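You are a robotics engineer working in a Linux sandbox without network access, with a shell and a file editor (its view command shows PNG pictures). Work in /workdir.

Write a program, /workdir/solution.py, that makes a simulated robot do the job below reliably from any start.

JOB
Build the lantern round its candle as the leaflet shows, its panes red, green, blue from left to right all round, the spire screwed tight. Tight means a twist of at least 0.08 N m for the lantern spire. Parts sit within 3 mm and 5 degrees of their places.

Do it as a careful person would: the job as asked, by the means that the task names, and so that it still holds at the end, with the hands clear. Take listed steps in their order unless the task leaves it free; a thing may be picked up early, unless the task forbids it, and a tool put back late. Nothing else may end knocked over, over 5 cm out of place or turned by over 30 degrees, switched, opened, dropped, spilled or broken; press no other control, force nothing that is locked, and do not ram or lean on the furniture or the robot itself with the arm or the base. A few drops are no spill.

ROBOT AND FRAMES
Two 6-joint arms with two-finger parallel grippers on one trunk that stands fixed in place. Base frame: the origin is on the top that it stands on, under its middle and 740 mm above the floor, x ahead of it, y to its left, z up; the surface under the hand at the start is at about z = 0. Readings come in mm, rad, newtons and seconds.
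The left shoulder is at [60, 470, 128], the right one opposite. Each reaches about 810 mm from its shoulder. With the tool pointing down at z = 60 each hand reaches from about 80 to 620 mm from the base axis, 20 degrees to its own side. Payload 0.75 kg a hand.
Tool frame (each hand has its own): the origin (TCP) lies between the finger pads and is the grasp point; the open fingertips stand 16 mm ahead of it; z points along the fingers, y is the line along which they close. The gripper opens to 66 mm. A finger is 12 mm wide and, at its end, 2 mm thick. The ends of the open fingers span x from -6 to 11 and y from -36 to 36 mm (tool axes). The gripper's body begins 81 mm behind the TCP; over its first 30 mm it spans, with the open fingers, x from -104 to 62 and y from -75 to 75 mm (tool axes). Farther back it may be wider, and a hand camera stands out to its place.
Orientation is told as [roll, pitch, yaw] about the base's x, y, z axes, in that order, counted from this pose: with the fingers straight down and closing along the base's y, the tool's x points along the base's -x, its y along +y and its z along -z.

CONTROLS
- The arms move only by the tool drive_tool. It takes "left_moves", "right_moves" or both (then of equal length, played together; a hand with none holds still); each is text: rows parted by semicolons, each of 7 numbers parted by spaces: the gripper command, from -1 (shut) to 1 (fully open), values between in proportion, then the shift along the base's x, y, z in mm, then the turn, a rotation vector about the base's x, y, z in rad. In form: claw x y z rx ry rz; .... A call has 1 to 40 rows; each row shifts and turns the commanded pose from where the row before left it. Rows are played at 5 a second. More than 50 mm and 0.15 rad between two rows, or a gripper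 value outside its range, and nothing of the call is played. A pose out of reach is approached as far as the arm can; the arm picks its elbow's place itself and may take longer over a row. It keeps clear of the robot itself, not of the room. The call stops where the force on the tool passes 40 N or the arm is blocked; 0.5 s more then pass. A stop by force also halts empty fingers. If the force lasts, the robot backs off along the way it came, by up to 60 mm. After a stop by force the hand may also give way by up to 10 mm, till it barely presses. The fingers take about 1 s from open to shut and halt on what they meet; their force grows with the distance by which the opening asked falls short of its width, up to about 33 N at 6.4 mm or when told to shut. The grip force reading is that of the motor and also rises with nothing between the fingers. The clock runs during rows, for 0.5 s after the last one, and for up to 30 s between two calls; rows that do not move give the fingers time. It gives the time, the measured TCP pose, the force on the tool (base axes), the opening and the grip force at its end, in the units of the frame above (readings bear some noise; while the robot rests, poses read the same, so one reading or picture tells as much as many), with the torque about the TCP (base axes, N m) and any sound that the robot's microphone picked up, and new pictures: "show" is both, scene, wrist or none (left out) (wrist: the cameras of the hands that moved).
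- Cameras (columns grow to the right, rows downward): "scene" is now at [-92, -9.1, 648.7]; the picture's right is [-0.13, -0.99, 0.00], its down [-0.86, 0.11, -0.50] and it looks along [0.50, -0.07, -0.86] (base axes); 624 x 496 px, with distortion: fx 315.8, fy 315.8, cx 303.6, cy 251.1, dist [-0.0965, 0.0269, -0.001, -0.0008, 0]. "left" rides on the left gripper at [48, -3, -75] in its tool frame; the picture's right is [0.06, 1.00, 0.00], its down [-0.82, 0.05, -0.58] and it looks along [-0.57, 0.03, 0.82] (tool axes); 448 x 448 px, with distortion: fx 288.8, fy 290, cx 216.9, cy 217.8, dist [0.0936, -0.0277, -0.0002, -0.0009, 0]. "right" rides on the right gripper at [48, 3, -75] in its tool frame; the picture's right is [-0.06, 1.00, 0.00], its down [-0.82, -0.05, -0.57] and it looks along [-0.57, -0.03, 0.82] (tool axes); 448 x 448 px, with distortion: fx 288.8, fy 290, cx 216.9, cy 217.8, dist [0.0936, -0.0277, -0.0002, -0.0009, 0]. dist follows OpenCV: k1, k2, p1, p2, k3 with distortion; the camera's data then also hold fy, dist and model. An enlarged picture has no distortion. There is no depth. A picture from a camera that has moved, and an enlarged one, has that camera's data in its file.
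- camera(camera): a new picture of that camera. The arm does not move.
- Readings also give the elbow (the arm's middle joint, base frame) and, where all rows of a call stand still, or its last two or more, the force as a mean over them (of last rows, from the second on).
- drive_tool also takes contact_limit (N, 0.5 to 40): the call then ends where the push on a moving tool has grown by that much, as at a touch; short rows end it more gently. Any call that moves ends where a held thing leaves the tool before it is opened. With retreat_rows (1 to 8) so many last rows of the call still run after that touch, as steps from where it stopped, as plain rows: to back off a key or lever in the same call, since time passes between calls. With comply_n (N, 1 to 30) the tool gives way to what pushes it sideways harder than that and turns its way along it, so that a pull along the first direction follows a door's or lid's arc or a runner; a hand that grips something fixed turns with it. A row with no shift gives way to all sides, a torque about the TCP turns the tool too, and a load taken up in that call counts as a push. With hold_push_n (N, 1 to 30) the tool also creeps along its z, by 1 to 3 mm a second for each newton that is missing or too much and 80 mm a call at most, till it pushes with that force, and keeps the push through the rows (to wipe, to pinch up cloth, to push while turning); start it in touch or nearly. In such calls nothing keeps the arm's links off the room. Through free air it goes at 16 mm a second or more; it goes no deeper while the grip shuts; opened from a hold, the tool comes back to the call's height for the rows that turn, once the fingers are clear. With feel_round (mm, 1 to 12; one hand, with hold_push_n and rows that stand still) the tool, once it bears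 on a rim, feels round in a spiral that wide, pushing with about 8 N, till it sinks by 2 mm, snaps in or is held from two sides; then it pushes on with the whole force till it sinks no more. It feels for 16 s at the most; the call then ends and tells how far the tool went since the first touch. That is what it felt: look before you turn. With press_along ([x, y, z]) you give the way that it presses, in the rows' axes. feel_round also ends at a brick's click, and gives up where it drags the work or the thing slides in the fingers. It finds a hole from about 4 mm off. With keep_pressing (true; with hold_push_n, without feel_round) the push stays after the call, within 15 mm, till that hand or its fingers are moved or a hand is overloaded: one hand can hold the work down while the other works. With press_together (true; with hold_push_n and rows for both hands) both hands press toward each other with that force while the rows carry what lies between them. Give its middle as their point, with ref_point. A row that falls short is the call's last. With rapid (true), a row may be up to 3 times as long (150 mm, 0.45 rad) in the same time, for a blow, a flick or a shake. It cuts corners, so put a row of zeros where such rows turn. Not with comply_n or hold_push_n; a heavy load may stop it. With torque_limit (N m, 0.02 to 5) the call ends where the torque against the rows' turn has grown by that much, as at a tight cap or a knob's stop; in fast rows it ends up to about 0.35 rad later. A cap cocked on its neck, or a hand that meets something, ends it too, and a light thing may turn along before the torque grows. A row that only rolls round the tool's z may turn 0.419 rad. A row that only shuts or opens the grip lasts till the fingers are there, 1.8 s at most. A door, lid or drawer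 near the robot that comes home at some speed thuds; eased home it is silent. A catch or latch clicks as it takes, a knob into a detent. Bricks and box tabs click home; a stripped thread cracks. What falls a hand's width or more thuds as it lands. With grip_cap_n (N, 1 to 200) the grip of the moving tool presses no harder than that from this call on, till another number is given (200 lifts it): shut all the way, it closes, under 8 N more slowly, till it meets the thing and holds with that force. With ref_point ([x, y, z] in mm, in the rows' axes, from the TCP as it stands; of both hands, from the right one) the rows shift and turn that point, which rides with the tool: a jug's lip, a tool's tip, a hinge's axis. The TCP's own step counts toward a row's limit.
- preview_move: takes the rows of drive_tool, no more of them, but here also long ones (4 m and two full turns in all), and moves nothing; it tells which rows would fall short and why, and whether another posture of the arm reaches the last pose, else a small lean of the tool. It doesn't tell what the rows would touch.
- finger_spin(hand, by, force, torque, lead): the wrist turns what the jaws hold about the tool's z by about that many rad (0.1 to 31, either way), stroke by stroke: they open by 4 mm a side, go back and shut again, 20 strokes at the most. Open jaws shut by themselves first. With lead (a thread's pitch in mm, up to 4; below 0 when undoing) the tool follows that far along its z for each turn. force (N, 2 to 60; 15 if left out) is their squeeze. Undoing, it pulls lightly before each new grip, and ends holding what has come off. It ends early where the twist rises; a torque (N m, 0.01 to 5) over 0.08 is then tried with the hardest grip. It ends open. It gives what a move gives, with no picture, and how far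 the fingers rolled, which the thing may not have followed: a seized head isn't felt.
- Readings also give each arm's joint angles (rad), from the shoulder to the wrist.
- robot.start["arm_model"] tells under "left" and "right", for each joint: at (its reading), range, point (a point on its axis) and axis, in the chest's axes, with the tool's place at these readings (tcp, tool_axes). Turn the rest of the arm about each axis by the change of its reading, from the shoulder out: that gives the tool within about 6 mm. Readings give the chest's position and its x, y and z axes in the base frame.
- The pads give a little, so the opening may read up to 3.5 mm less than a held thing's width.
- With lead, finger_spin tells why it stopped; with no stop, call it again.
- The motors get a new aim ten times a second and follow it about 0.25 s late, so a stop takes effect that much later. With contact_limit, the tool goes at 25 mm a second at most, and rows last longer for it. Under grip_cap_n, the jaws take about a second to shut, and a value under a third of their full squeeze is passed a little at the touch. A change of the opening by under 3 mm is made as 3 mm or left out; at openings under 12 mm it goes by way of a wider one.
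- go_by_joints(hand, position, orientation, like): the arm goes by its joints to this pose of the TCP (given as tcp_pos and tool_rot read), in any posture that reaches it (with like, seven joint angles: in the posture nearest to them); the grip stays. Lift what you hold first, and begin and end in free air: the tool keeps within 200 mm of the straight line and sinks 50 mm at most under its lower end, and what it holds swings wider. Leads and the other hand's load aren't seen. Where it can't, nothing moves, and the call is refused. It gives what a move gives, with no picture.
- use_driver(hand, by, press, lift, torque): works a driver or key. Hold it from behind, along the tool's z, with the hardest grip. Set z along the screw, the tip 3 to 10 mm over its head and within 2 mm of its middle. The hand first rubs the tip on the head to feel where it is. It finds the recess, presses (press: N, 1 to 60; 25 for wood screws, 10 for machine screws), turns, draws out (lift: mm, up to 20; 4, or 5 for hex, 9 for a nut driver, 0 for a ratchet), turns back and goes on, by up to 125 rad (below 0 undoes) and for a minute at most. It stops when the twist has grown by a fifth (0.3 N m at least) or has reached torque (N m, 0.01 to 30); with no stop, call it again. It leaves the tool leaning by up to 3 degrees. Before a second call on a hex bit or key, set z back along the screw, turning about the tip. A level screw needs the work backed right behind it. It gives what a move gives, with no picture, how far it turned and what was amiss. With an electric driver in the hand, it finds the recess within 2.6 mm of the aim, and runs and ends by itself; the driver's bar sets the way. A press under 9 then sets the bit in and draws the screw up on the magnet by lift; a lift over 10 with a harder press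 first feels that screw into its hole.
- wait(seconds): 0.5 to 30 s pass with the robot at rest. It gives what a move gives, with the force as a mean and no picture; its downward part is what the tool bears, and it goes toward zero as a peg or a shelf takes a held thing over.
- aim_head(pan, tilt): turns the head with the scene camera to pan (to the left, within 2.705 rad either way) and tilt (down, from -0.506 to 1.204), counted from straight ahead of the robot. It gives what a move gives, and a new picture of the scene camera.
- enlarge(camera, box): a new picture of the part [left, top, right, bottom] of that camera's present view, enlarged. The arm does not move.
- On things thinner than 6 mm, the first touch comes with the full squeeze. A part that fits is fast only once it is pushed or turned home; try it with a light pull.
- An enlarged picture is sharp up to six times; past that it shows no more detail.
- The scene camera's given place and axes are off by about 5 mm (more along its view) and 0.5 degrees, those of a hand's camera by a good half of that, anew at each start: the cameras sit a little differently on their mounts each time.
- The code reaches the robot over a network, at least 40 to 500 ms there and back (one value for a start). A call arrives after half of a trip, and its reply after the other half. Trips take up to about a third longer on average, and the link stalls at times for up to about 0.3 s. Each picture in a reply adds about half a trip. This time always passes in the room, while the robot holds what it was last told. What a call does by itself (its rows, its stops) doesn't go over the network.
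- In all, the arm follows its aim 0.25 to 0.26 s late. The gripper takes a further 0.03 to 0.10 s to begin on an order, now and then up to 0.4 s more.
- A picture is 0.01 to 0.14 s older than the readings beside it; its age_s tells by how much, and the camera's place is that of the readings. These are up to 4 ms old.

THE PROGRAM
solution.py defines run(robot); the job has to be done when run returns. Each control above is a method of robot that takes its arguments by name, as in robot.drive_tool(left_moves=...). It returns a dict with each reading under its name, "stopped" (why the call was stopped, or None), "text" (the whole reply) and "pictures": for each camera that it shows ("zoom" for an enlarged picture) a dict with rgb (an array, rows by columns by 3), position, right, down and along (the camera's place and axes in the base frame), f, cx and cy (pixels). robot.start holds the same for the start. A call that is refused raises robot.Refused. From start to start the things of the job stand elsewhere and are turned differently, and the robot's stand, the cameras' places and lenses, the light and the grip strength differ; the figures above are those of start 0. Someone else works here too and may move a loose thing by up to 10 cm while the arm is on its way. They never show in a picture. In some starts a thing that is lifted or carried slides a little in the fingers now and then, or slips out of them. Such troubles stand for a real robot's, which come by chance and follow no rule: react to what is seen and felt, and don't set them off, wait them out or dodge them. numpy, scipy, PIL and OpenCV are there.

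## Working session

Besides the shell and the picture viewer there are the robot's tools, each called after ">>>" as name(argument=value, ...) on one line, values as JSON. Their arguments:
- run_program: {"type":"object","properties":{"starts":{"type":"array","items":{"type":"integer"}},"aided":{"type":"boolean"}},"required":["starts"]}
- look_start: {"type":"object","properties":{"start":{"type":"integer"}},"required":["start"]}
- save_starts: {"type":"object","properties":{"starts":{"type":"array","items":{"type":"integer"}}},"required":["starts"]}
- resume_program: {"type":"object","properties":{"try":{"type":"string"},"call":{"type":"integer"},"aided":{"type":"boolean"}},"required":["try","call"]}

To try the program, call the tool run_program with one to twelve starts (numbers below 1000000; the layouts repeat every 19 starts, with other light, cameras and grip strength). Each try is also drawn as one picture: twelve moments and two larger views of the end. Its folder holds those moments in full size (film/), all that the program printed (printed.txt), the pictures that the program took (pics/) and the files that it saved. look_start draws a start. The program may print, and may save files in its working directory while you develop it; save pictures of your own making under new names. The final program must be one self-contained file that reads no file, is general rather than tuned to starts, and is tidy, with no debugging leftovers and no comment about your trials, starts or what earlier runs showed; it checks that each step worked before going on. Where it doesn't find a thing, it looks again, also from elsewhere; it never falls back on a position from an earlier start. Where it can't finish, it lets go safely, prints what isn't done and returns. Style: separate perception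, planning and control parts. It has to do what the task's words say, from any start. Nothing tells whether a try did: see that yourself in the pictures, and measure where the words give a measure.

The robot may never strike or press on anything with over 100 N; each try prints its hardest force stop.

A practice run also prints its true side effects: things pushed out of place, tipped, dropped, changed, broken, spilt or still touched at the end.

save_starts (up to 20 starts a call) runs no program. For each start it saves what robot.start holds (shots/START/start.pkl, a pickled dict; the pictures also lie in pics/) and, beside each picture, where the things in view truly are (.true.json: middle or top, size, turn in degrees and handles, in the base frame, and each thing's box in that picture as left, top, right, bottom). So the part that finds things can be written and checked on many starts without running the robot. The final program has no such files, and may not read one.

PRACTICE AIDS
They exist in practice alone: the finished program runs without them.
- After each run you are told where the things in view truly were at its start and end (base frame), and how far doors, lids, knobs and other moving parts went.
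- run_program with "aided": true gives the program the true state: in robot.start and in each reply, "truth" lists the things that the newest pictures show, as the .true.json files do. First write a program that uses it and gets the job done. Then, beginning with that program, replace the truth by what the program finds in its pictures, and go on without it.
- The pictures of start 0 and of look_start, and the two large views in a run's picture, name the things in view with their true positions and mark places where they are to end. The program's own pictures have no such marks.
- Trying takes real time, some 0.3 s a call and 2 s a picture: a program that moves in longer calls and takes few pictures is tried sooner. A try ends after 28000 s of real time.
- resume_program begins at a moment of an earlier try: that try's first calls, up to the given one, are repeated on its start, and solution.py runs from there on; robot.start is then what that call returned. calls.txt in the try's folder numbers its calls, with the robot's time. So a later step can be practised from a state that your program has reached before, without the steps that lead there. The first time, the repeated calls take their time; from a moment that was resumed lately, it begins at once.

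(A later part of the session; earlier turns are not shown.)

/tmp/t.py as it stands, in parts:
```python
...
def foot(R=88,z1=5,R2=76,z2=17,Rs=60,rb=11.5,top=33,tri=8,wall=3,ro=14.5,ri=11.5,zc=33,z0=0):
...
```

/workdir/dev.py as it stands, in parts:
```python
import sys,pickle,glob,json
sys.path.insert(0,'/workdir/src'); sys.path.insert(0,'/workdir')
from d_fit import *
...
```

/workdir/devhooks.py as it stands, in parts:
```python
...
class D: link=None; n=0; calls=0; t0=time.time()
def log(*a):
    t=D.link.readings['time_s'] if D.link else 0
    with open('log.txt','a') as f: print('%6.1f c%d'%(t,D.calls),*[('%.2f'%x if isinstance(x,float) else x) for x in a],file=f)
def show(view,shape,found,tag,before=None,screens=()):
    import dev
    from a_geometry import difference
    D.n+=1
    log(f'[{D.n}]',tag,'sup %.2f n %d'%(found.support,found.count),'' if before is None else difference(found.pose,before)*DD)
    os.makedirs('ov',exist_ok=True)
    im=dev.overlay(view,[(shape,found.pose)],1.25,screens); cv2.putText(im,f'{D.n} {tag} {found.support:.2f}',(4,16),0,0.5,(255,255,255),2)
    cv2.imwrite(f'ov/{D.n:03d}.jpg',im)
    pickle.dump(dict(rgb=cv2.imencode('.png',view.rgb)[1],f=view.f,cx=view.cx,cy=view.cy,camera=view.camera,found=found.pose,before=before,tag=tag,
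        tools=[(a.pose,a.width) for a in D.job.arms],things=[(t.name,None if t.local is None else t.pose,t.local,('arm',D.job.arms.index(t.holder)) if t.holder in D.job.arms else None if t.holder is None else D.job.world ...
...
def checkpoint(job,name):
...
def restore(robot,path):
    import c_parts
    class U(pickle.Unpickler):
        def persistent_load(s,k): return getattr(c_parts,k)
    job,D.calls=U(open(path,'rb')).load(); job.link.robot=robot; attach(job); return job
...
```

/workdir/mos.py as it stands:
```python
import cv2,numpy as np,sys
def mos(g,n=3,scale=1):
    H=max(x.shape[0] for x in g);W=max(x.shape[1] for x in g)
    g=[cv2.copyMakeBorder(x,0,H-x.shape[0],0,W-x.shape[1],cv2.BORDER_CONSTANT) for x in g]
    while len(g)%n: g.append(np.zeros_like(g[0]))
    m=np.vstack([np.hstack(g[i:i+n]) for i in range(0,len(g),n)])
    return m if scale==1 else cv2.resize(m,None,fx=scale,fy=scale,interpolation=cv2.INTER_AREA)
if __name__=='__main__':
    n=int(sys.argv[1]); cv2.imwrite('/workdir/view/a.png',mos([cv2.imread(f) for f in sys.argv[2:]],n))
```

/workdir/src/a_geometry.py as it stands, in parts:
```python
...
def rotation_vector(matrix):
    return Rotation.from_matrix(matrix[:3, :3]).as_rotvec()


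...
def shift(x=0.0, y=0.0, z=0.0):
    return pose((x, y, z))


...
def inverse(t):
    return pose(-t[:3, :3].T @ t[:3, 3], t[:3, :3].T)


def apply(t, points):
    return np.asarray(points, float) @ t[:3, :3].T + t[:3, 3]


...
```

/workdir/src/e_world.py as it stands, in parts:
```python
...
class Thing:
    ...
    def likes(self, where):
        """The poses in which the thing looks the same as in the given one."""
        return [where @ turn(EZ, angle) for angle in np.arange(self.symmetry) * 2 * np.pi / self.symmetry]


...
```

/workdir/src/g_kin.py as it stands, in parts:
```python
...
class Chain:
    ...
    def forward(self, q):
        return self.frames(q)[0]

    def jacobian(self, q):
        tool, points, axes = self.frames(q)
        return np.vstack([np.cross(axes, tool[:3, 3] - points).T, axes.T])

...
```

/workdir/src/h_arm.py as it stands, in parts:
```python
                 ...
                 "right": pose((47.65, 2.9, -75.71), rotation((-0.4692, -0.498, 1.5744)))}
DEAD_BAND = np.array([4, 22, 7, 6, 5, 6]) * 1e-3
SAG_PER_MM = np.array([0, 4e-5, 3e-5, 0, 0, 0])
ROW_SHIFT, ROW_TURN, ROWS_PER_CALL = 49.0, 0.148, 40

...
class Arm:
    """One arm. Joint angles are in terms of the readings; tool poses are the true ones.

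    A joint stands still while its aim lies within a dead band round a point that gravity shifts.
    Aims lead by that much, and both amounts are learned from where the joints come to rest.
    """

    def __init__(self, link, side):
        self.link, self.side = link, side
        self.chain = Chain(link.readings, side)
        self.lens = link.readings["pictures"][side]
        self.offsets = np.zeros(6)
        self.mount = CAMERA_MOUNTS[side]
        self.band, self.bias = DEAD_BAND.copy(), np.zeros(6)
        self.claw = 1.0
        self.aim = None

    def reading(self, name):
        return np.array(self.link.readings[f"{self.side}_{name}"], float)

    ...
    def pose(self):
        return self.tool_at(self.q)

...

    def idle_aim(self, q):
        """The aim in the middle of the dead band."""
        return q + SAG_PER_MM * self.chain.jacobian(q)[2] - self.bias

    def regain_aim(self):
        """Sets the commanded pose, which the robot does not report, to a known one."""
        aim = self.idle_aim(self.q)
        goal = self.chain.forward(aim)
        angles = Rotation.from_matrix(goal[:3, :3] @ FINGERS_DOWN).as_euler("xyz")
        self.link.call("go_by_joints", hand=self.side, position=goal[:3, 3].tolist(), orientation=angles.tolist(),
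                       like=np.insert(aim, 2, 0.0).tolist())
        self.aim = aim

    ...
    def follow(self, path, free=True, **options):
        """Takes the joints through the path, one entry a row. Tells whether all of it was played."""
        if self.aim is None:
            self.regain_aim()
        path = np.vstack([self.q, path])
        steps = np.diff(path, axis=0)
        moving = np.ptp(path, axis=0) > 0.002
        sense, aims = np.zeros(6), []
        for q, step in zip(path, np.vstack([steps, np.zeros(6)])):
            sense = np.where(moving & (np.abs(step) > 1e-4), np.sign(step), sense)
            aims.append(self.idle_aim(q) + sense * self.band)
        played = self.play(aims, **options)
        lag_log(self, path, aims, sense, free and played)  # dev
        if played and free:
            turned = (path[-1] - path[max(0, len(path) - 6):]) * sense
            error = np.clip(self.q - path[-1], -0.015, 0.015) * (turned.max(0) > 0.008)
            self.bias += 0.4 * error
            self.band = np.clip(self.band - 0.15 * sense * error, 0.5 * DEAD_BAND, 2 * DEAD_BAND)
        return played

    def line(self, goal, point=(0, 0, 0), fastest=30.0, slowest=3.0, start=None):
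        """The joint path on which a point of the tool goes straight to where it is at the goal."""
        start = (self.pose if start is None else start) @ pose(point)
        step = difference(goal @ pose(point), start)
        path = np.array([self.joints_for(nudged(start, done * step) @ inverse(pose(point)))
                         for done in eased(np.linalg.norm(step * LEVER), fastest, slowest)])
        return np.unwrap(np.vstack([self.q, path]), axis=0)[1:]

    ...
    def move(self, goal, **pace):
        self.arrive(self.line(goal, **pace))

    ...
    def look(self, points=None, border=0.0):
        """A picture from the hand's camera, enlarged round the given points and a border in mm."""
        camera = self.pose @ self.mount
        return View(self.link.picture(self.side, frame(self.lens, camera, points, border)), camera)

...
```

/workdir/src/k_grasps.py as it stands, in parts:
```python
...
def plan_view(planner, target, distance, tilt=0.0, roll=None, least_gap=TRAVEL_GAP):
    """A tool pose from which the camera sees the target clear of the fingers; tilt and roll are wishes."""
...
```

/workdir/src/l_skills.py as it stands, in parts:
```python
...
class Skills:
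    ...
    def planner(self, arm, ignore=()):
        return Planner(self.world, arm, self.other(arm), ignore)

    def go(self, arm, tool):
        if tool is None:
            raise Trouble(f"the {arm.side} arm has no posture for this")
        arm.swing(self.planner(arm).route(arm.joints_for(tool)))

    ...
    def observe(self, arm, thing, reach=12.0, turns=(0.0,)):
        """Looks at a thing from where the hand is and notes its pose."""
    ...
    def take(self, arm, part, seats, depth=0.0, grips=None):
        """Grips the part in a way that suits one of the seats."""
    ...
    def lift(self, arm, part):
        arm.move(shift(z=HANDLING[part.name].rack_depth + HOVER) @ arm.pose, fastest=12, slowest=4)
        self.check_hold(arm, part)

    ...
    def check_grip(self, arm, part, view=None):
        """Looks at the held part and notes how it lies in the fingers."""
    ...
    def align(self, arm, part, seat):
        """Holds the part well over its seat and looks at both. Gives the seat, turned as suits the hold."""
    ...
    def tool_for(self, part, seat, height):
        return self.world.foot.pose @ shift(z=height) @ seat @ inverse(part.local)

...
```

```bash
cd /workdir && cat runs/019_start0/log.txt | cut -c1-110
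```

```text
  88.6 c35 [1] post sup 0.97 n 227 [ 1.63 -1.02 -0.27  0.32  0.06 -0.66]
  91.9 c36 at post [-0.46 -1.65 -1.16  0.02 -0.18 -0.36] tilt 9.70
  93.1 c37 width 14.40
  98.0 c40 [2] held post sup 0.98 n 203 [ 0.21  1.27  1.87  0.27 -0.31  0.64]
  98.0 c41 [3] foot sup 0.97 n 300 [-0.9   2.92  0.61 -0.13 -0.06  0.3 ]
 100.5 c42   over [-0.3   0.11 22.23]
 102.4 c43   in [-0.3  -0.14  9.14] [-0.2 -2.9  3. ]
 103.8 c45 [4] held post sup 0.89 n 181 [ 0.26 -0.34  0.15 -0.35 -0.25 -0.03]
 103.8 c45   seated [ 0.04 -0.49  0.1 ] [ 2.2 -6.1  2. ]
 110.7 c49 [5] post sup 0.92 n 187 [ 0.78 -1.93 -0.33  0.43  0.43 -0.6 ]
 113.9 c50 at post [ 0.18  1.1  -0.3   0.15  0.1  -0.2 ] tilt 9.22
 115.3 c51 width 14.60
 119.9 c54 [6] held post sup 0.95 n 184 [-0.69 -2.04  1.17 -0.81  0.58  0.02]
 119.9 c55 [7] foot sup 0.97 n 485 [ 0.1  -0.69 -0.5  -0.24 -0.1   0.23]
 122.6 c56   over [ 3.16 -0.44 25.62]
 123.8 c57   over [ 0.47  0.67 19.6 ]
 125.4 c58   in [-0.11 -0.24  7.21] [ 1.  -2.4  1.6]
 126.9 c60 [8] held post sup 0.86 n 167 [-0.23  1.71  0.08  1.19  0.17 -0.16]
 126.9 c60   seated [-0.01  0.05  0.4 ] [ 0.3 -1.3 11.6]
 133.7 c64 [9] post sup 0.91 n 215 [ 1.53 -0.86 -0.29  0.39  0.1  -0.72]
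 137.2 c66 [10] post sup 0.88 n 235 [ 0.36 -0.65 -0.25 -0.21 -0.27  0.47]
 140.5 c67 at post [-0.36 -0.28 -0.09  0.43  0.27  0.45] tilt 0.62
 141.7 c68 width 14.60
 146.7 c71 [11] held post sup 0.86 n 161 [ 13.48   3.78 -16.92   1.9   -6.47   8.76]
 146.7 c72 [12] foot sup 0.97 n 545 [ 0.27  0.76  0.15  0.03  0.06 -0.05]
 151.2 c73   over [-0.19 -1.61 24.38]
 152.4 c74   over [ 0.08 -1.66 23.48]
 153.7 c75   over [-1.42  0.29 15.76]
 155.1 c76   in [-0.24 -1.1  10.78] [ 1.7 -3.3  1.3]
 156.6 c78 [13] held post sup 0.82 n 179 [ 1.44  0.73 -0.16  0.44 -0.89 -0.33]
 156.6 c78   seated [ 0.97  0.37 -0.07] [ 0.7 -5.9 11.9]
 163.9 c82 [14] post sup 0.91 n 244 [ 1.49 -3.61 -0.27 -0.02 -0.1  -0.94]
 167.2 c83 at post [-1.06 -0.73 -0.67  0.03 -0.11 -0.18] tilt 0.21
 168.2 c84 width 14.60
 172.9 c87 [15] held post sup 0.78 n 150 [ 1.08  1.55  1.63 -0.24 -0.24  0.87]
 172.9 c88 [16] foot sup 0.91 n 490 [-0.45  0.27 -0.1   0.38  0.08 -0.16]
 177.1 c89   over [-1.27  0.56 23.9 ]
 178.4 c90   over [-0.6   0.31 20.01]
 180.2 c91   in [-0.31 -1.09  7.92] [ 0.6 -2.7  2.3]
 181.7 c93 [17] held post sup 0.82 n 158 [-0.04  0.42 -0.2   0.39 -0.01 -0.09]
 181.7 c93   seated [-0.16 -1.41  1.51] [ 1.5 -2.8  2.2]
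 188.8 c97 [18] post sup 0.96 n 244 [ 1.95 -1.93  0.41 -0.02 -0.04 -0.48]
 192.3 c99 [19] post sup 0.88 n 236 [-0.21 -0.38 -0.62  0.01 -0.05  0.41]
 195.4 c100 at post [-0.01 -0.13 -0.59  0.39  0.47 -0.1 ] tilt 0.53
 196.6 c101 width 14.60
 201.7 c104 [20] held post sup 0.84 n 162 [ 0.36  0.33  0.71 -0.62  0.17  0.99]
 201.7 c105 [21] foot sup 0.92 n 657 [ 0.13 -0.58 -0.09 -0.25 -0.07  0.06]
 204.3 c106   over [-3.21 -2.06 24.01]
 205.6 c107   over [ 0.01  0.91 19.91]
 207.2 c108   in [-0.31 -0.61  8.71] [ 0.8 -1.3  2.7]
 208.7 c110 [22] held post sup 0.82 n 157 [ 0.05  0.24 -0.06  0.21 -0.06 -0.13]
 208.7 c110   seated [-0.44 -0.61  0.15] [ 0.5 -1.  10.6]
 215.8 c114 [23] post sup 0.88 n 206 [ 1.77 -2.39 -0.51  0.43  0.1   0.06]
 219.1 c115 at post [-0.77  0.82 -0.53  0.04  0.09  0.69] tilt 0.50
 220.3 c116 width 14.60
 225.3 c119 [24] held post sup 0.94 n 166 [-0.22 -1.39  1.27 -0.32  0.02 -0.26]
 225.3 c120 [25] foot sup 0.97 n 622 [ 0.19 -0.36  0.48 -0.37 -0.02 -0.04]
 228.1 c121   over [ 2.01 -1.33 23.94]
 229.3 c122   over [-0.78  0.38 19.31]
 231.0 c123   in [-0.38  0.16  9.02] [-0.2 -1.6  2. ]
 232.5 c125 [26] held post sup 0.93 n 174 [ 0.15  0.45  0.35  0.21 -0.07  1.11]
 232.5 c125   seated [ 0.03 -0.32  0.28] [0.5 0.  9.9]
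 240.4 c128 CHECKPOINT posts call 128
```

```bash
cd /workdir && cat > lags.py <<'E'
import pickle,sys,glob,numpy as np
np.set_printoptions(precision=1,suppress=True,linewidth=200)
def load(d):
    out=[]
    with open(d+'/lag.pkl','rb') as f:
        while True:
            try: out.append(pickle.load(f))
            except EOFError: return out
if __name__=='__main__':
  for r in load(glob.glob(f'/workdir/runs/{sys.argv[1]}*')[0])[:int(sys.argv[2])]:
    p=r['path']; lag=(r['aims'][-1]-r['q'])*1000
    back=[]
    for j in range(6):
        d=np.diff(p[:,j])*r['sense'][j]; k=len(d)
        while k>0 and d[k-1]>-1e-4: k-=1
        back.append((p[-1,j]-p[k,j])*1000)
    print(r['call'],r['side'][0],'F' if r['free'] else 'c',len(p),r['load'],'jz',r['jz'][1:3].round(),'run',np.array(back).round(),'lag',lag,'err',(r['q']-p[-1])*1000)
E
python3 lags.py 019 44
```

```text
33 r F 34 [] jz [-201. -291.] run [-1314.  -503.    52.    -9.   794.  2724.] lag [ -5.  -19.6  -2.6  -0.1   5.8   7. ] err [ 0.6 -5.7  5.4 -6.2 -2.3 -0.3]
34 l F 15 [] jz [-299. -323.] run [ 929.  240.  240.   69. -638. -400.] lag [ 3.2  4.6 -5.8 -1.  -0.8 -6.5] err [ 1.2  3.9 -1.4  4.5 -4.6  4.7]
36 l F 10 [] jz [-313. -293.] run [  15.  138.  131.    6. -261.  -21.] lag [-2.1  1.2 -5.1  4.   2.9 -5.1] err [ 5.9  4.6 -0.4 -3.  -5.8  0.7]
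38 l F 5 ['post'] jz [-314. -307.] run [ -0. -42. -59.  -5. 101.   9.] lag [ -4.4 -27.2 -17.7   4.    4.8  -7.5] err [  3.1  -0.2  -5.8 -12.    6.5  14.1]
39 l F 12 ['post'] jz [-552. -335.] run [  443.   769. -1157.  -110.   352.   701.] lag [  1.6   0.8 -29.5  -4.5   9.5   2.7] err [-0.8 -7.1  8.3 -3.4 -1.8 -3.9]
42 l F 6 ['post'] jz [-551. -330.] run [ -2.  21.  37.  10. -34.  -3.] lag [ -3.2  -3.6 -10.7   5.1   3.4  -6.2] err [ 2.2  1.2  3.7 -3.2 -4.2 -0.8]
43 l c 6 ['post'] jz [-552. -329.] run [ -2.   4.  38.   3. -42.   3.] lag [-4.2 -6.8 -1.7  5.1 -4.5 -2.2] err [ 1.1  3.8 -7.3 -1.4  6.   3.2]
44 l c 4 ['post'] jz [-551. -328.] run [ -1.   1.  32.   1. -36.  -2.] lag [ -2.  -17.   -9.8   1.3   1.7  -3.3] err [ 1.  -2.1  0.8 -2.1 -0.3  0.3]
47 l F 6 [] jz [-542. -330.] run [  5. -56. -93.   0. 148.  -1.] lag [ -0.6 -43.2 -24.5   2.3  10.7  -6.1] err [ 1.7  8.2 -2.  -3.1 -0.9  3.1]
48 l F 13 [] jz [-323. -327.] run [-585. -779. 1002.   44. -232. -273.] lag [ -5.4 -29.1   0.6   1.5  -1.9  -8.4] err [ 2.4 -1.6 -9.   2.2  3.6  1.4]
50 l F 10 [] jz [-337. -296.] run [  -2.  147.  122.   -0. -252.  -12.] lag [-1.5  3.8 -3.2 -2.3 -2.6 -1. ] err [-2.9  0.1  0.7  0.6  2.3 -6.8]
52 l F 5 ['post'] jz [-338. -309.] run [  0. -40. -58.   0.  98.  -0.] lag [ -2.  -31.6 -16.3  -0.7   5.7  -3.2] err [ 0.1  1.2 -6.4 -1.   3.1 -0.4]
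53 l F 11 ['post'] jz [-535. -335.] run [ 436.  623. -950.   68.  299. -388.] lag [  1.9   3.5 -31.    3.6  13.2  -8.4] err [-1.4 -7.9 11.  -1.1 -6.1  0.6]
56 l F 6 ['post'] jz [-537. -329.] run [  7.  40.   2. -15.  -4.   9.] lag [  4.1  -0.4 -10.4  -5.3   3.2   7.3] err [-2.8  0.3 -5.  -0.3 -4.  -6.9]
57 l F 3 ['post'] jz [-535. -326.] run [ 3.  1. 13.  0. -5.  6.] lag [  3.  -18.4 -10.3  -1.4   4.7   2.6] err [-1.7 -0.3  5.2  0.3 -5.5  1.7]
58 l c 5 ['post'] jz [-536. -325.] run [  2.   6.  25.   0. -31.  -3.] lag [ 0.3 -3.7 -7.9 -5.6  0.6 -0.8] err [-1.7  3.5  0.   4.5 -1.4 -5.6]
59 l c 4 ['post'] jz [-537. -325.] run [  2.   3.  23.  -4. -28.   4.] lag [-0.2 -3.   1.1 -8.5 -4.4  3. ] err [-1.1  2.8 -8.9  3.1  3.6  1.2]
62 l F 6 [] jz [-529. -327.] run [ -6. -58. -90.   7. 146.   0.] lag [ -7.4 -46.1 -17.3   5.6   3.4  -1.3] err [ 3.3  9.2 -9.9 -2.4  7.   0.3]
63 l F 12 [] jz [-256. -295.] run [-342. -836. 1018.  -49.  -29.  -36.] lag [ -2.5 -17.1  -5.1  -1.7   2.2   1.6] err [ -1.5 -13.9   0.8  -3.7  -4.7  -8. ]
65 l F 10 [] jz [-258. -288.] run [   8.   22.   -7.    0.    9. -782.] lag [  0.6   4.3 -18.9  -2.6   6.9  -3.9] err [ 1.2  7.8 -1.9  3.   0.8  1.9]
67 l F 10 [] jz [-257. -262.] run [   0.   78.  193.   -5. -283.    9.] lag [-3.1  1.8  1.5 -2.5 -8.3 -4.9] err [ 2.4  6.  -5.5 -0.9  8.3 10.7]
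69 l F 5 ['post'] jz [-258. -275.] run [  0. -42. -62.   0. 104.  -1.] lag [ -5.6 -26.6 -14.3   2.    1.9  -0.7] err [ 4.9 -0.3 -4.6 -1.6  3.8  2.1]
70 l F 13 ['post'] jz [-510. -303.] run [  545.   798. -1144.     6.   304.  -282.] lag [  2.6  -5.1 -17.2  -1.3   0.9  -4.8] err [-0.9 -0.4 -0.1  5.4  2.7  1.8]
73 l F 8 ['post'] jz [-509. -299.] run [ -45.   15.  -16.  118.   24. -202.] lag [ -4.3  -8.  -11.3   2.4   0.6  -3.1] err [ 1.3  2.7 -5.8  1.7  1.5 -1. ]
74 l F 3 ['post'] jz [-509. -299.] run [ -1.  -2.  15.  -2. -11.  -0.] lag [ -1.9 -40.6  14.4  -2.  -15.2  -0.6] err [  1.    3.3 -13.7   1.7   8.7   1.6]
75 l F 3 ['post'] jz [-508. -297.] run [ -1.  -3.  20.  -2. -15.  -2.] lag [ -2.1 -39.9   1.6  -1.3  -7.3  -5.5] err [ 1.2  2.5  6.6  1.  -4.   2. ]
76 l c 4 ['post'] jz [-509. -298.] run [ -1.  -0.  23.  -1. -27.  -6.] lag [ -2.3 -22.   10.3  -0.9 -12.6  -8.9] err [ 1.4 -0.1 -5.7  0.6  3.5  5.4]
77 l c 4 ['post'] jz [-509. -298.] run [ -1.   4.  33.  -0. -34.  -9.] lag [-1.6 -5.3  5.8 -1.  -8.1 -1.6] err [ 0.7 -1.4 -1.1  0.7 -1.  -1.9]
80 l F 5 [] jz [-509. -297.] run [  -9.    0. -114.   -2.  122.    4.] lag [ -2.  -16.3 -21.7  -2.4  10.3   4.9] err [ -1.7   9.5   9.6   2.1 -10.2   0.7]
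81 l F 14 [] jz [-283. -292.] run [-695. -788.  990. -125. -200.  278.] lag [ -6.3 -24.9   0.1  -2.1  -3.6  -1. ] err [ 3.6 -3.4  2.3 -1.7 -3.   6.6]
83 l F 10 [] jz [-286. -264.] run [   3.  100.  169.    1. -267.  -15.] lag [-4.1  3.6 -1.3  2.3 -1.2 -8.5] err [ 5.5 -0.6  3.2 -1.9 -3.7  3.3]
85 l F 5 ['post'] jz [-286. -276.] run [  0. -41. -59.   0. 100.  -0.] lag [ -1.4 -25.7 -17.4  -0.7   6.1   0.2] err [-0.3 -0.7 -0.7  1.   1.3 -1.8]
86 l F 11 ['post'] jz [-479. -302.] run [ 501.  592. -867.    3.  244.  743.] lag [  1.9   0.2 -23.6  -1.2   7.    5.2] err [-0.5 -4.5  5.1  4.8 -0.3 -3.3]
89 l F 6 ['post'] jz [-483. -292.] run [  3.  54. -18.  -3.   6. -12.] lag [ -1.6  -0.7 -23.3  -1.9   7.8  -7.6] err [ 3.3 -1.2  2.3 -0.9 -1.   3.3]
90 l F 3 ['post'] jz [-483. -291.] run [-3.  3.  5.  1. -8. -3.] lag [-4.7 -3.7 -1.6 -1.7 -3.9 -6.1] err [ 0.1  2.5 -0.7  2.1  0.8 -0. ]
91 l c 6 ['post'] jz [-484. -290.] run [ -0.   5.  29.  -2. -37.  -0.] lag [-1.5 -7.5  4.3 -3.3 -5.3 -2.5] err [ 0.1  6.2 -6.6  0.4  1.7  0.9]
92 l c 4 ['post'] jz [-484. -290.] run [ -0.   1.  29.  -0. -31.  -1.] lag [ -1.4 -16.2   6.   -0.   -7.3  -1.8] err [-0.1 -0.7 -8.2  0.4  3.8  0.2]
95 l F 6 [] jz [-486. -295.] run [  -0.  -24. -149.   -0.  173.    0.] lag [ -2.2 -42.1 -16.9  -1.3   5.8  -1.5] err [ 0.8  9.6 -5.5  1.6  0.8 -0.1]
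96 l F 13 [] jz [-203. -296.] run [-443. -976. 1093.   -5. -128.  138.] lag [ -5.7 -18.4  -1.6  -1.2   0.4   5.7] err [ 1.1 -8.1  0.6 -1.6 -4.2 -2.7]
98 l F 10 [] jz [-203. -292.] run [   5.   11.   -4.    1.    3. -785.] lag [ -7.8   5.5 -15.9   0.5  -0.1 -15.6] err [ 9.2  4.1 -3.6 -0.1  7.3 10.1]
100 l F 10 [] jz [-204. -265.] run [  -6.   85.  208.   -1. -300.    1.] lag [-4.6  0.4  4.3 -0.9 -7.6 -1.7] err [-0.6  9.2 -4.8  1.2  6.1 -2.8]
102 l F 5 ['post'] jz [-204. -280.] run [  0. -44. -68.   0. 112.  -0.] lag [ -1.3 -18.2 -15.9  -2.5   3.3   1.6] err [-0.7 -6.2 -1.8  2.8  2.4 -6.2]
103 l F 13 ['post'] jz [-453. -299.] run [ 646.  778. -957.   -2.  150.  874.] lag [  4.1  -4.  -16.5  -2.    5.5   3.3] err [-2.7  0.1 -0.9  2.4 -1.1 -1.4]
106 l F 6 ['post'] jz [-456. -291.] run [  7.  41.   0.  -7.  -4. -10.] lag [-0.9 -5.5 -4.7 -4.9  2.9 -7.5] err [ 3.8  1.5 -2.5  2.  -8.1 -3.2]
```

```bash
cd /workdir && cat > t12.py <<'E'
from lags import *
import sys
R=[r for d in sys.argv[1:] for g in glob.glob(f'runs/{d}*') for r in load(g)]
for side in('left','right'):
  for j in range(6):
    out=[]
    for sg in(-1,1):
        X=[];Y=[]
        for r in R:
            p=r['path']
            if r['side']!=side or not r['free'] or r['sense'][j]!=sg: continue
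            if ((p[-1,j]-p[max(0,len(p)-6):,j])*sg).max()<0.008: continue
            X.append([1,(abs(r['jz'][j])-(400 if j==1 else 300))/100 if j in(1,2) else r['jz'][j]/100 if j in(3,4) else 0]);Y.append((r['aims'][-1]-r['q'])[j]*1000)
        if len(Y)<4: continue
        X,Y=np.array(X),np.array(Y);c=np.linalg.lstsq(X,Y,rcond=1e-6)[0]
        out.append('%+d n%d c %s sd %.1f'%(sg,len(Y),c,(Y-X@c).std()))
    print(side,j,out)
E
python3 t12.py 019
```

```text
left 0 ['-1 n8 c [-4.1  0. ] sd 2.0', '+1 n8 c [1.7 0. ] sd 1.8']
left 1 ['-1 n17 c [-34.6  -9.2] sd 3.1', '+1 n20 c [-0.1 -1.9] sd 3.0']
left 2 ['-1 n20 c [-19.3 -15. ] sd 4.4', '+1 n19 c [ -2.1 -10.7] sd 5.1']
left 3 ['-1 n4 c [-3.6 -3.6] sd 1.5', '+1 n5 c [ 2.6 -7.9] sd 1.8']
left 4 ['-1 n17 c [ -4.2 -15.1] sd 4.5', '+1 n20 c [ 5.7 -8.2] sd 3.4']
left 5 ['-1 n12 c [-5.9  0. ] sd 4.1', '+1 n8 c [3. 0.] sd 4.8']
right 0 []
right 1 []
right 2 []
right 3 []
right 4 []
right 5 []
```

```bash
cd /workdir && python3 - <<'E'
p='/workdir/src/h_arm.py'; s=open(p).read()
s=s.replace('''DEAD_BAND = np.array([4, 22, 7, 6, 5, 6]) * 1e-3
SAG_PER_MM = np.array([0, 4e-5, 3e-5, 0, 0, 0])
''','''USUAL_LAGS = np.array([[-4, -35, -19, -4, -4.5, -5.5], [3, 0, -2, 3, 5, 4.5]]) * 1e-3
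''')
s=s.replace('''    A joint stands still while its aim lies within a dead band round a point that gravity shifts.
    Aims lead by that much, and both amounts are learned from where the joints come to rest.
''','''    Friction and weight keep a joint behind its aim, by an amount that depends on the way it turns.
    Aims lead by that much, and the amounts are learned from where the joints come to rest.
''')
s=s.replace("        self.band, self.bias = DEAD_BAND.copy(), np.zeros(6)\n","        self.lags, self.samples = USUAL_LAGS.copy(), np.full((2, 6), 2)\n")
s=s.replace('''    def idle_aim(self, q):
        """The aim in the middle of the dead band."""
        return q + SAG_PER_MM * self.chain.jacobian(q)[2] - self.bias
''','''    def burden(self, q):
        """How much the lag of each joint exceeds the usual one; the shoulder's grows with the reach."""
        reach = np.linalg.norm((self.chain.forward(q)[:3, 3] - self.chain.shoulder)[:2])
        return np.array([1, max(reach, 150) / 400, 1, 1, 1, 1])

    def aim_for(self, q, sense=0.0):
        """The aim that leaves the joints at q, when each turns in the given sense (-1, 0 or 1)."""
        return q + self.burden(q) * (self.lags[0] * (1 - sense) + self.lags[1] * (1 + sense)) / 2
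''')
s=s.replace("aim = self.idle_aim(self.q)","aim = self.aim_for(self.q)")
s=s.replace("aims.append(self.idle_aim(q) + sense * self.band)","aims.append(self.aim_for(q, sense))")
s=s.replace('''            turned = (path[-1] - path[max(0, len(path) - 6):]) * sense
            error = np.clip(self.q - path[-1], -0.015, 0.015) * (turned.max(0) > 0.008)
            self.bias += 0.4 * error
            self.band = np.clip(self.band - 0.15 * sense * error, 0.5 * DEAD_BAND, 2 * DEAD_BAND)
''','''            turned = ((path[-1] - path[-6:]) * sense).max(0) > 0.012
            sampled = np.array([sense < 0, sense > 0]) & turned
            self.samples = np.minimum(self.samples + sampled, 10)
            self.lags += sampled * np.clip(path[-1] - self.q, -0.015, 0.015) / self.burden(path[-1]) / self.samples
''')
open(p,'w').write(s)
E
cat > xp.py <<'E'
"""dev: helpers for pane experiments"""
import sys; sys.path[:0]=['/workdir','/workdir/src']
from l_skills import *
import dev
def observer(job,arm,target,dist=230,tilt=60):
    job.go(arm,plan_view(job.planner(arm),target,dist,tilt,0,least_gap=40))
def snap(arm,points,border,tag):
    v=arm.look(points,border); os.makedirs('sn',exist_ok=True); D.n+=1
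    im=v.rgb[...,::-1].copy(); cv2.putText(im,f'{D.n} {tag}',(4,16),0,0.5,(255,255,255),2); cv2.imwrite(f'sn/{D.n:03d}.jpg',im); return v
def corners(job,part,seat):
    """bottom corners of the pane in the slot's frame, z from the posts' top; and the pane's angles"""
    T=inverse(job.world.foot.pose@seat)@part.pose
    return 'A',apply(T,(26,0,0))-(26,0,96),'B',apply(T,(-26,0,0))-(-26,0,96),'rot',rotation_vector(T)/DEG
E
cat > solution.py <<'E'
import sys; sys.path[:0]=['/workdir','/workdir/src']
from xp import *
def run(robot):
    job=restore(robot,'/workdir/runs/019_start0/ck/posts.pkl'); W=job.world; L,R=job.arms
    for a in job.arms: a.lags,a.samples=USUAL_LAGS.copy(),np.full((2,6),2)
    seat=min(SLOTS,key=lambda s:np.linalg.norm(apply(W.foot.pose,s[:3,3])-R.chain.shoulder))
    pane=min(W.panes,key=lambda p:np.linalg.norm(p.middle-W.foot.middle))
    job.take(R,pane,pane.likes(W.foot.pose@seat),96); job.lift(R,pane)
    seat=job.align(R,pane,seat); job.seat=seat
    rim=apply(W.foot.pose@seat,[[-40,0,96],[40,0,96]])
    observer(job,L,rim.mean(0),260,55)
    checkpoint(job,'pane'); tip=pane.local[:3,3]
    for k in range(8):
        R.move(job.tool_for(pane,seat,96+5),point=tip,fastest=8,slowest=2)
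        if k==0: job.check_grip(R,pane); job.observe(R,W.foot); snap(R,rim,15,'own'); R.move(job.tool_for(pane,seat,96+4),point=tip,fastest=8,slowest=2)
        log('over',*corners(job,pane,seat))
        R.follow(R.line(job.tool_for(pane,seat,96-5),tip,3,2),free=False)
        log('  peck',*corners(job,pane,seat),R.reading('force'))
        snap(L,rim,12,'peck'); job.check_grip(R,pane); log('  seen',*corners(job,pane,seat))
        R.follow(R.line(shift(z=18)@R.pose,fastest=8),free=False)
E
python3 -c "import solution"
```

```text
(no output)
```

>>> resume_program(try="019_start0", call=128)

```text
start 0: the program ran to its end; ended at 305 s after 53 calls; force stops 0; side effects: fanous pane is still touched; picture: runs/020_start0/film.png
truly, at the start (base frame, mm): lantern foot middle [207.0, 67.0, 17.0], turned -107.0 degrees; candle stub middle [135.0, -138.0, 30.0], turned -128.0 degrees; lantern post middle [204.0, 327.0, 66.0], turned 15.0 degrees; lantern post middle [219.0, 269.0, 66.0], turned 15.0 degrees; lantern post middle [234.0, 211.0, 66.0], turned 15.0 degrees; lantern post middle [262.0, 343.0, 66.0], turned 15.0 degrees; lantern post middle [277.0, 285.0, 66.0], turned 15.0 degrees; lantern post middle [292.0, 227.0, 66.0], turned 15.0 degrees; red pane middle [219.0, -301.0, 57.0], turned -124.0 degrees; green pane middle [231.0, -408.0, 57.0], turned -124.0 degrees; blue pane middle [264.0, -233.0, 57.0], turned -124.0 degrees; red pane middle [322.0, -271.0, 57.0], turned -124.0 degrees; green pane middle [173.0, -369.0, 57.0], turned -124.0 degrees; blue pane middle [277.0, -340.0, 57.0], turned -124.0 degrees; lantern roof middle [499.0, -228.0, 40.0], turned 82.0 degrees; lantern spire middle [79.0, 208.0, 14.0],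 turned -166.0 degrees
truly, at the end (base frame, mm): lantern foot middle [170.0, -11.0, 17.0], turned -122.0 degrees; candle stub middle [135.0, -138.0, 30.0], turned -128.0 degrees; lantern post middle [119.0, 21.0, 73.0], turned 27.0 degrees; lantern post middle [160.0, -37.0, 35.0], turned -115.0 degrees; lantern post middle [168.0, -71.0, 73.0], turned 28.0 degrees; lantern post middle [172.0, 49.0, 73.0], turned -32.0 degrees; lantern post middle [223.0, 18.0, 73.0], turned 28.0 degrees; lantern post middle [221.0, -42.0, 73.0], turned -32.0 degrees; red pane middle [219.0, -301.0, 57.0], turned -124.0 degrees; green pane middle [231.0, -408.0, 57.0], turned -125.0 degrees; blue pane middle [142.0, -53.0, 188.0], turned -32.0 degrees; green pane middle [173.0, -369.0, 57.0], turned -125.0 degrees; blue pane middle [277.0, -341.0, 57.0], turned -125.0 degrees; lantern spire middle [79.0, 208.0, 14.0], turned -166.0 degrees; post block middle [248.0, 277.0, 13.0], turned -75.0 degrees; pane block middle [248.0, -321.0, 14.0], turned -125.0 degrees
```

```bash
cd /workdir && d=runs/020_start0; cat $d/log.txt | cut -c1-150; python3 mos.py 4 $d/ov/00[1-4].jpg $d/sn/*.jpg
```

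```text
 243.8 c130 [1] pane sup 0.91 n 162 [ 1.19 -4.38 -0.83 -0.37 -0.47 -0.53]
 247.1 c131 at pane [ 1.21 -0.12  1.02 -0.21 -0.04  0.05] tilt 0.77
 248.1 c132 width 1.80
 254.8 c135 [2] held pane sup 0.95 n 160 [ 0.5  -0.53  0.7  -0.13 -0.19  0.27]
 254.8 c136 [3] foot sup 0.93 n 1299 [ 0.53 -2.27 -0.37  0.48 -0.03 -0.24]
 259.7 c137 CHECKPOINT pane call 137
 261.6 c139 [4] held pane sup 0.96 n 162 [-0.02  0.06  0.06 -0.    0.01 -0.09]
 261.6 c140 [5] foot sup 0.94 n 1097 [-0.13  0.5  -0.06  0.08  0.01 -0.05]
 263.6 c142 over A [ 1.45 -0.05  2.56] B [ 1.45 -0.02  2.23] rot [-0.08 -0.36 -0.03]
 265.1 c143   peck A [-0.85 -0.29 -4.6 ] B [-0.85 -0.33 -4.45] rot [-0.08  0.16  0.04] [0.2 4.8 3. ]
 265.1 c145 [8] held pane sup 0.88 n 149 [ 0.41 -0.32 -0.26 -0.21 -0.27 -0.01]
 265.1 c145   seen A [-0.33 -0.33 -4.7 ] B [-0.33 -0.37 -4.86] rot [-0.12 -0.18  0.04]
 268.8 c147 over A [-1.31 -0.58  3.04] B [-1.31 -0.76  3.08] rot [-0.01  0.04  0.19]
 270.4 c148   peck A [-0.04 -0.32 -5.33] B [-0.04 -0.41 -5.19] rot [-0.02  0.16  0.11] [0.2 1.4 2.1]
 270.4 c150 [10] held pane sup 0.89 n 150 [-1.43  1.    1.42  0.88  1.1   0.27]
 270.4 c150   seen A [-1.8  -0.12 -4.54] B [-1.78 -0.46 -3.13] rot [0.12 1.56 0.37]
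 274.2 c152 over A [-0.01  0.56  4.51] B [-0.01  0.54  4.36] rot [ 0.19 -0.16  0.03]
 275.8 c153   peck A [-1.21  0.3  -4.77] B [-1.21  0.3  -4.54] rot [0.07 0.25 0.01] [1.2 1.4 2.8]
 275.8 c155 [12] held pane sup 0.90 n 152 [ 1.06 -0.67 -0.71 -0.54 -0.73 -0.22]
 275.8 c155   seen A [ 0.04  0.2  -5.07] B [ 0.05  0.4  -5.66] rot [ 0.02 -0.66 -0.21]
 279.5 c157 over A [ 0.22 -0.29  4.13] B [ 0.22 -0.13  4.04] rot [-0.12 -0.1  -0.18]
 281.1 c158   peck A [ 0.57 -0.38 -6.06] B [ 0.57 -0.57 -6.15] rot [ 0.03 -0.09  0.21] [0.2 5.3 2.5]
 281.1 c160 [14] held pane sup 0.89 n 149 [-0.52  0.3   0.26  0.21  0.33  0.12]
 281.1 c160   seen A [-0.03 -0.35 -5.98] B [-0.03 -0.65 -5.71] rot [0.03 0.3  0.33]
 284.8 c162 over A [-0.22 -0.76  3.96] B [-0.22 -0.7   3.77] rot [-0.1  -0.22 -0.07]
 286.4 c163   peck A [ 0.31  0.34 -3.64] B [ 0.31  0.33 -3.68] rot [ 0.12 -0.04  0.01] [0.2 3.1 2.3]
 286.4 c165 [16] held pane sup 0.92 n 156 [ 0.39 -0.24 -0.1  -0.12 -0.24  0.03]
 286.4 c165   seen A [ 0.77  0.37 -3.62] B [ 0.77  0.33 -3.9 ] rot [ 0.14 -0.31  0.05]
 290.3 c167 over A [0.14 0.04 2.94] B [0.14 0.05 2.96] rot [-0.09  0.03 -0.01]
 291.7 c168   peck A [-0.01  0.4  -3.94] B [-0.01  0.35 -3.8 ] rot [0.07 0.15 0.06] [1.6 3.6 1.6]
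 291.7 c170 [18] held pane sup 0.94 n 159 [ 0.09 -0.08 -0.41 -0.1  -0.11 -0.02]
 291.7 c170   seen A [ 0.11  0.37 -4.28] B [ 0.11  0.34 -4.28] rot [0.05 0.   0.03]
 295.4 c172 over A [-0.42  0.25  4.84] B [-0.42  0.3   4.95] rot [ 0.17  0.11 -0.05]
 297.0 c173   peck A [-0.22  0.17 -5.59] B [-0.22  0.24 -5.58] rot [-0.23  0.   -0.07] [0.7 1.4 3. ]
 297.0 c175 [20] held pane sup 0.86 n 146 [-0.02 -0.    0.27 -0.01  0.04 -0.09]
 297.0 c175   seen A [-0.23  0.12 -5.33] B [-0.23  0.27 -5.3 ] rot [-0.27  0.03 -0.16]
 300.7 c177 over A [1.   0.37 3.94] B [1.   0.49 3.75] rot [-0.04 -0.2  -0.14]
 302.3 c178   peck A [ 0.2   0.21 -4.1 ] B [ 0.2   0.21 -4.22] rot [ 0.13 -0.14  0.  ] [1.8 4.1 1.5]
 302.3 c180 [22] held pane sup 0.92 n 154 [ 0.16 -0.11 -1.33 -0.6  -1.06  0.21]
 302.3 c180   seen A [ 0.39  0.3  -4.88] B [ 0.41  0.11 -6.11] rot [ 0.2  -1.35  0.21]
```

View /workdir/view/a.png

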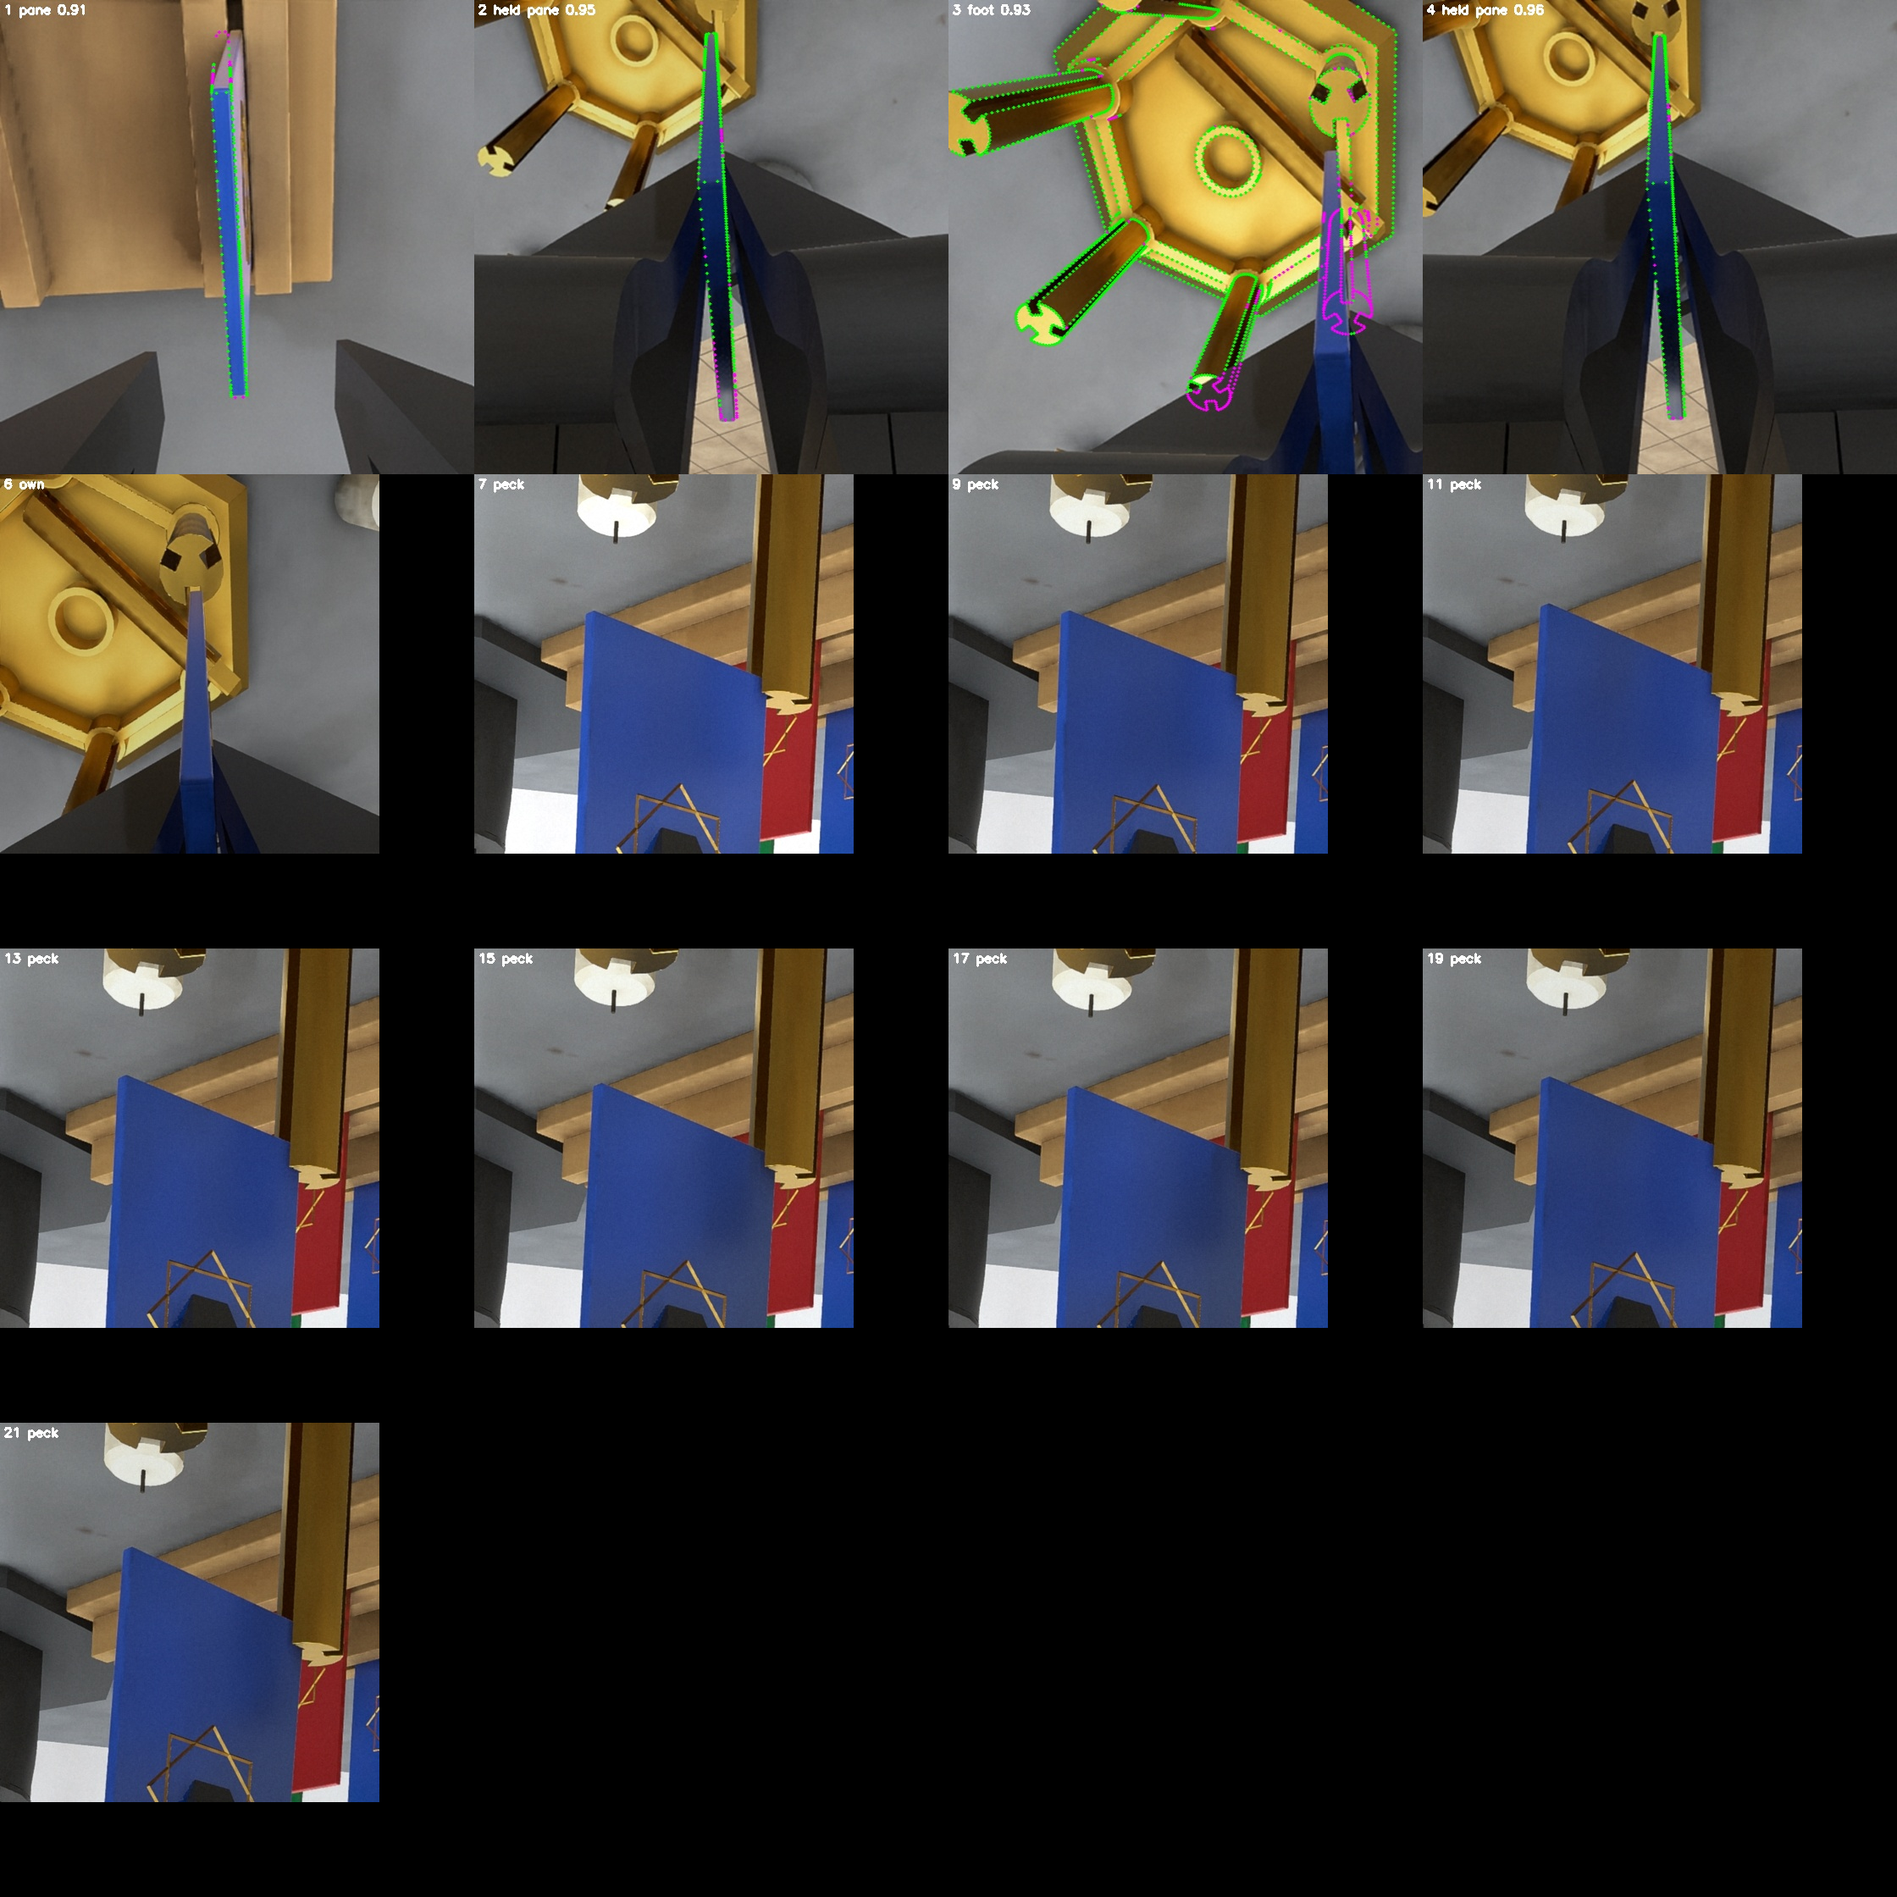

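```bash
cd /workdir && d=runs/020_start0; ls $d/film $d/pics | head -40; python3 mos.py 3 $d/film/0[0-3]* runs/019_start0/film/11* $d/pics/000_scene.png; sed -n 70,82p $d/calls.txt; sed -n 70,82p runs/019_start0/calls.txt;  sed -n 126,131p $d/calls.txt; tail -2 runs/019_start0/calls.txt
```

```text
runs/020_start0/film:
00_76s.png
01_92s.png
02_104s.png
03_117s.png
04_134s.png
05_151s.png
06_180s.png
07_204s.png
08_228s.png
09_255s.png
10_283s.png
11_305s.png

runs/020_start0/pics:
160_zoom.json
160_zoom.png
166_zoom.json
166_zoom.png
167_zoom.json
167_zoom.png
170_zoom.json
170_zoom.png
171_zoom.json
171_zoom.png
172_zoom.json
172_zoom.png
175_zoom.json
175_zoom.png
176_zoom.json
176_zoom.png
181_zoom.json
181_zoom.png
182_zoom.json
182_zoom.png
186_zoom.json
186_zoom.png
187_zoom.json
187_zoom.png
191_zoom.json
70 146.7 s drive_tool
71 146.8 s enlarge
72 148.7 s enlarge
73 151.2 s drive_tool
74 152.4 s drive_tool
75 153.7 s drive_tool
76 155.1 s drive_tool
77 156.6 s drive_tool
78 156.7 s enlarge
79 158.4 s drive_tool
80 160.1 s drive_tool
81 163.9 s drive_tool
82 164.1 s enlarge
70 146.7 s drive_tool
71 146.8 s enlarge
72 148.7 s enlarge
73 151.2 s drive_tool
74 152.4 s drive_tool
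75 153.7 s drive_tool
76 155.1 s drive_tool
77 156.6 s drive_tool
78 156.7 s enlarge
79 158.4 s drive_tool
80 160.1 s drive_tool
81 163.9 s drive_tool
82 164.1 s enlarge
126 233.9 s drive_tool
127 235.8 s drive_tool
128 240.4 s drive_tool
129 243.8 s drive_tool
130 243.9 s enlarge
131 247.1 s drive_tool
127 235.8 s drive_tool
128 240.4 s drive_tool[ WARN:0@0.045] global loadsave.cpp:275 findDecoder imread_('runs/020_start0/pics/000_scene.png'): can't open/read file: check file path/integrity
Traceback (most recent call last):
  File "/workdir/mos.py", line 9, in <module>
    n=int(sys.argv[1]); cv2.imwrite('/workdir/view/a.png',mos([cv2.imread(f) for f in sys.argv[2:]],n))
                                                          ~~~^^^^^^^^^^^^^^^^^^^^^^^^^^^^^^^^^^^^^^^^^
  File "/workdir/mos.py", line 3, in mos
    H=max(x.shape[0] for x in g);W=max(x.shape[1] for x in g)
  File "/workdir/mos.py", line 3, in <genexpr>
    H=max(x.shape[0] for x in g);W=max(x.shape[1] for x in g)
          ^^^^^^^
AttributeError: 'NoneType' object has no attribute 'shape'
```

```bash
cd /workdir && d=runs/020_start0; python3 mos.py 3 $d/film/0[4-9]* 
```

```text
(no output)
```

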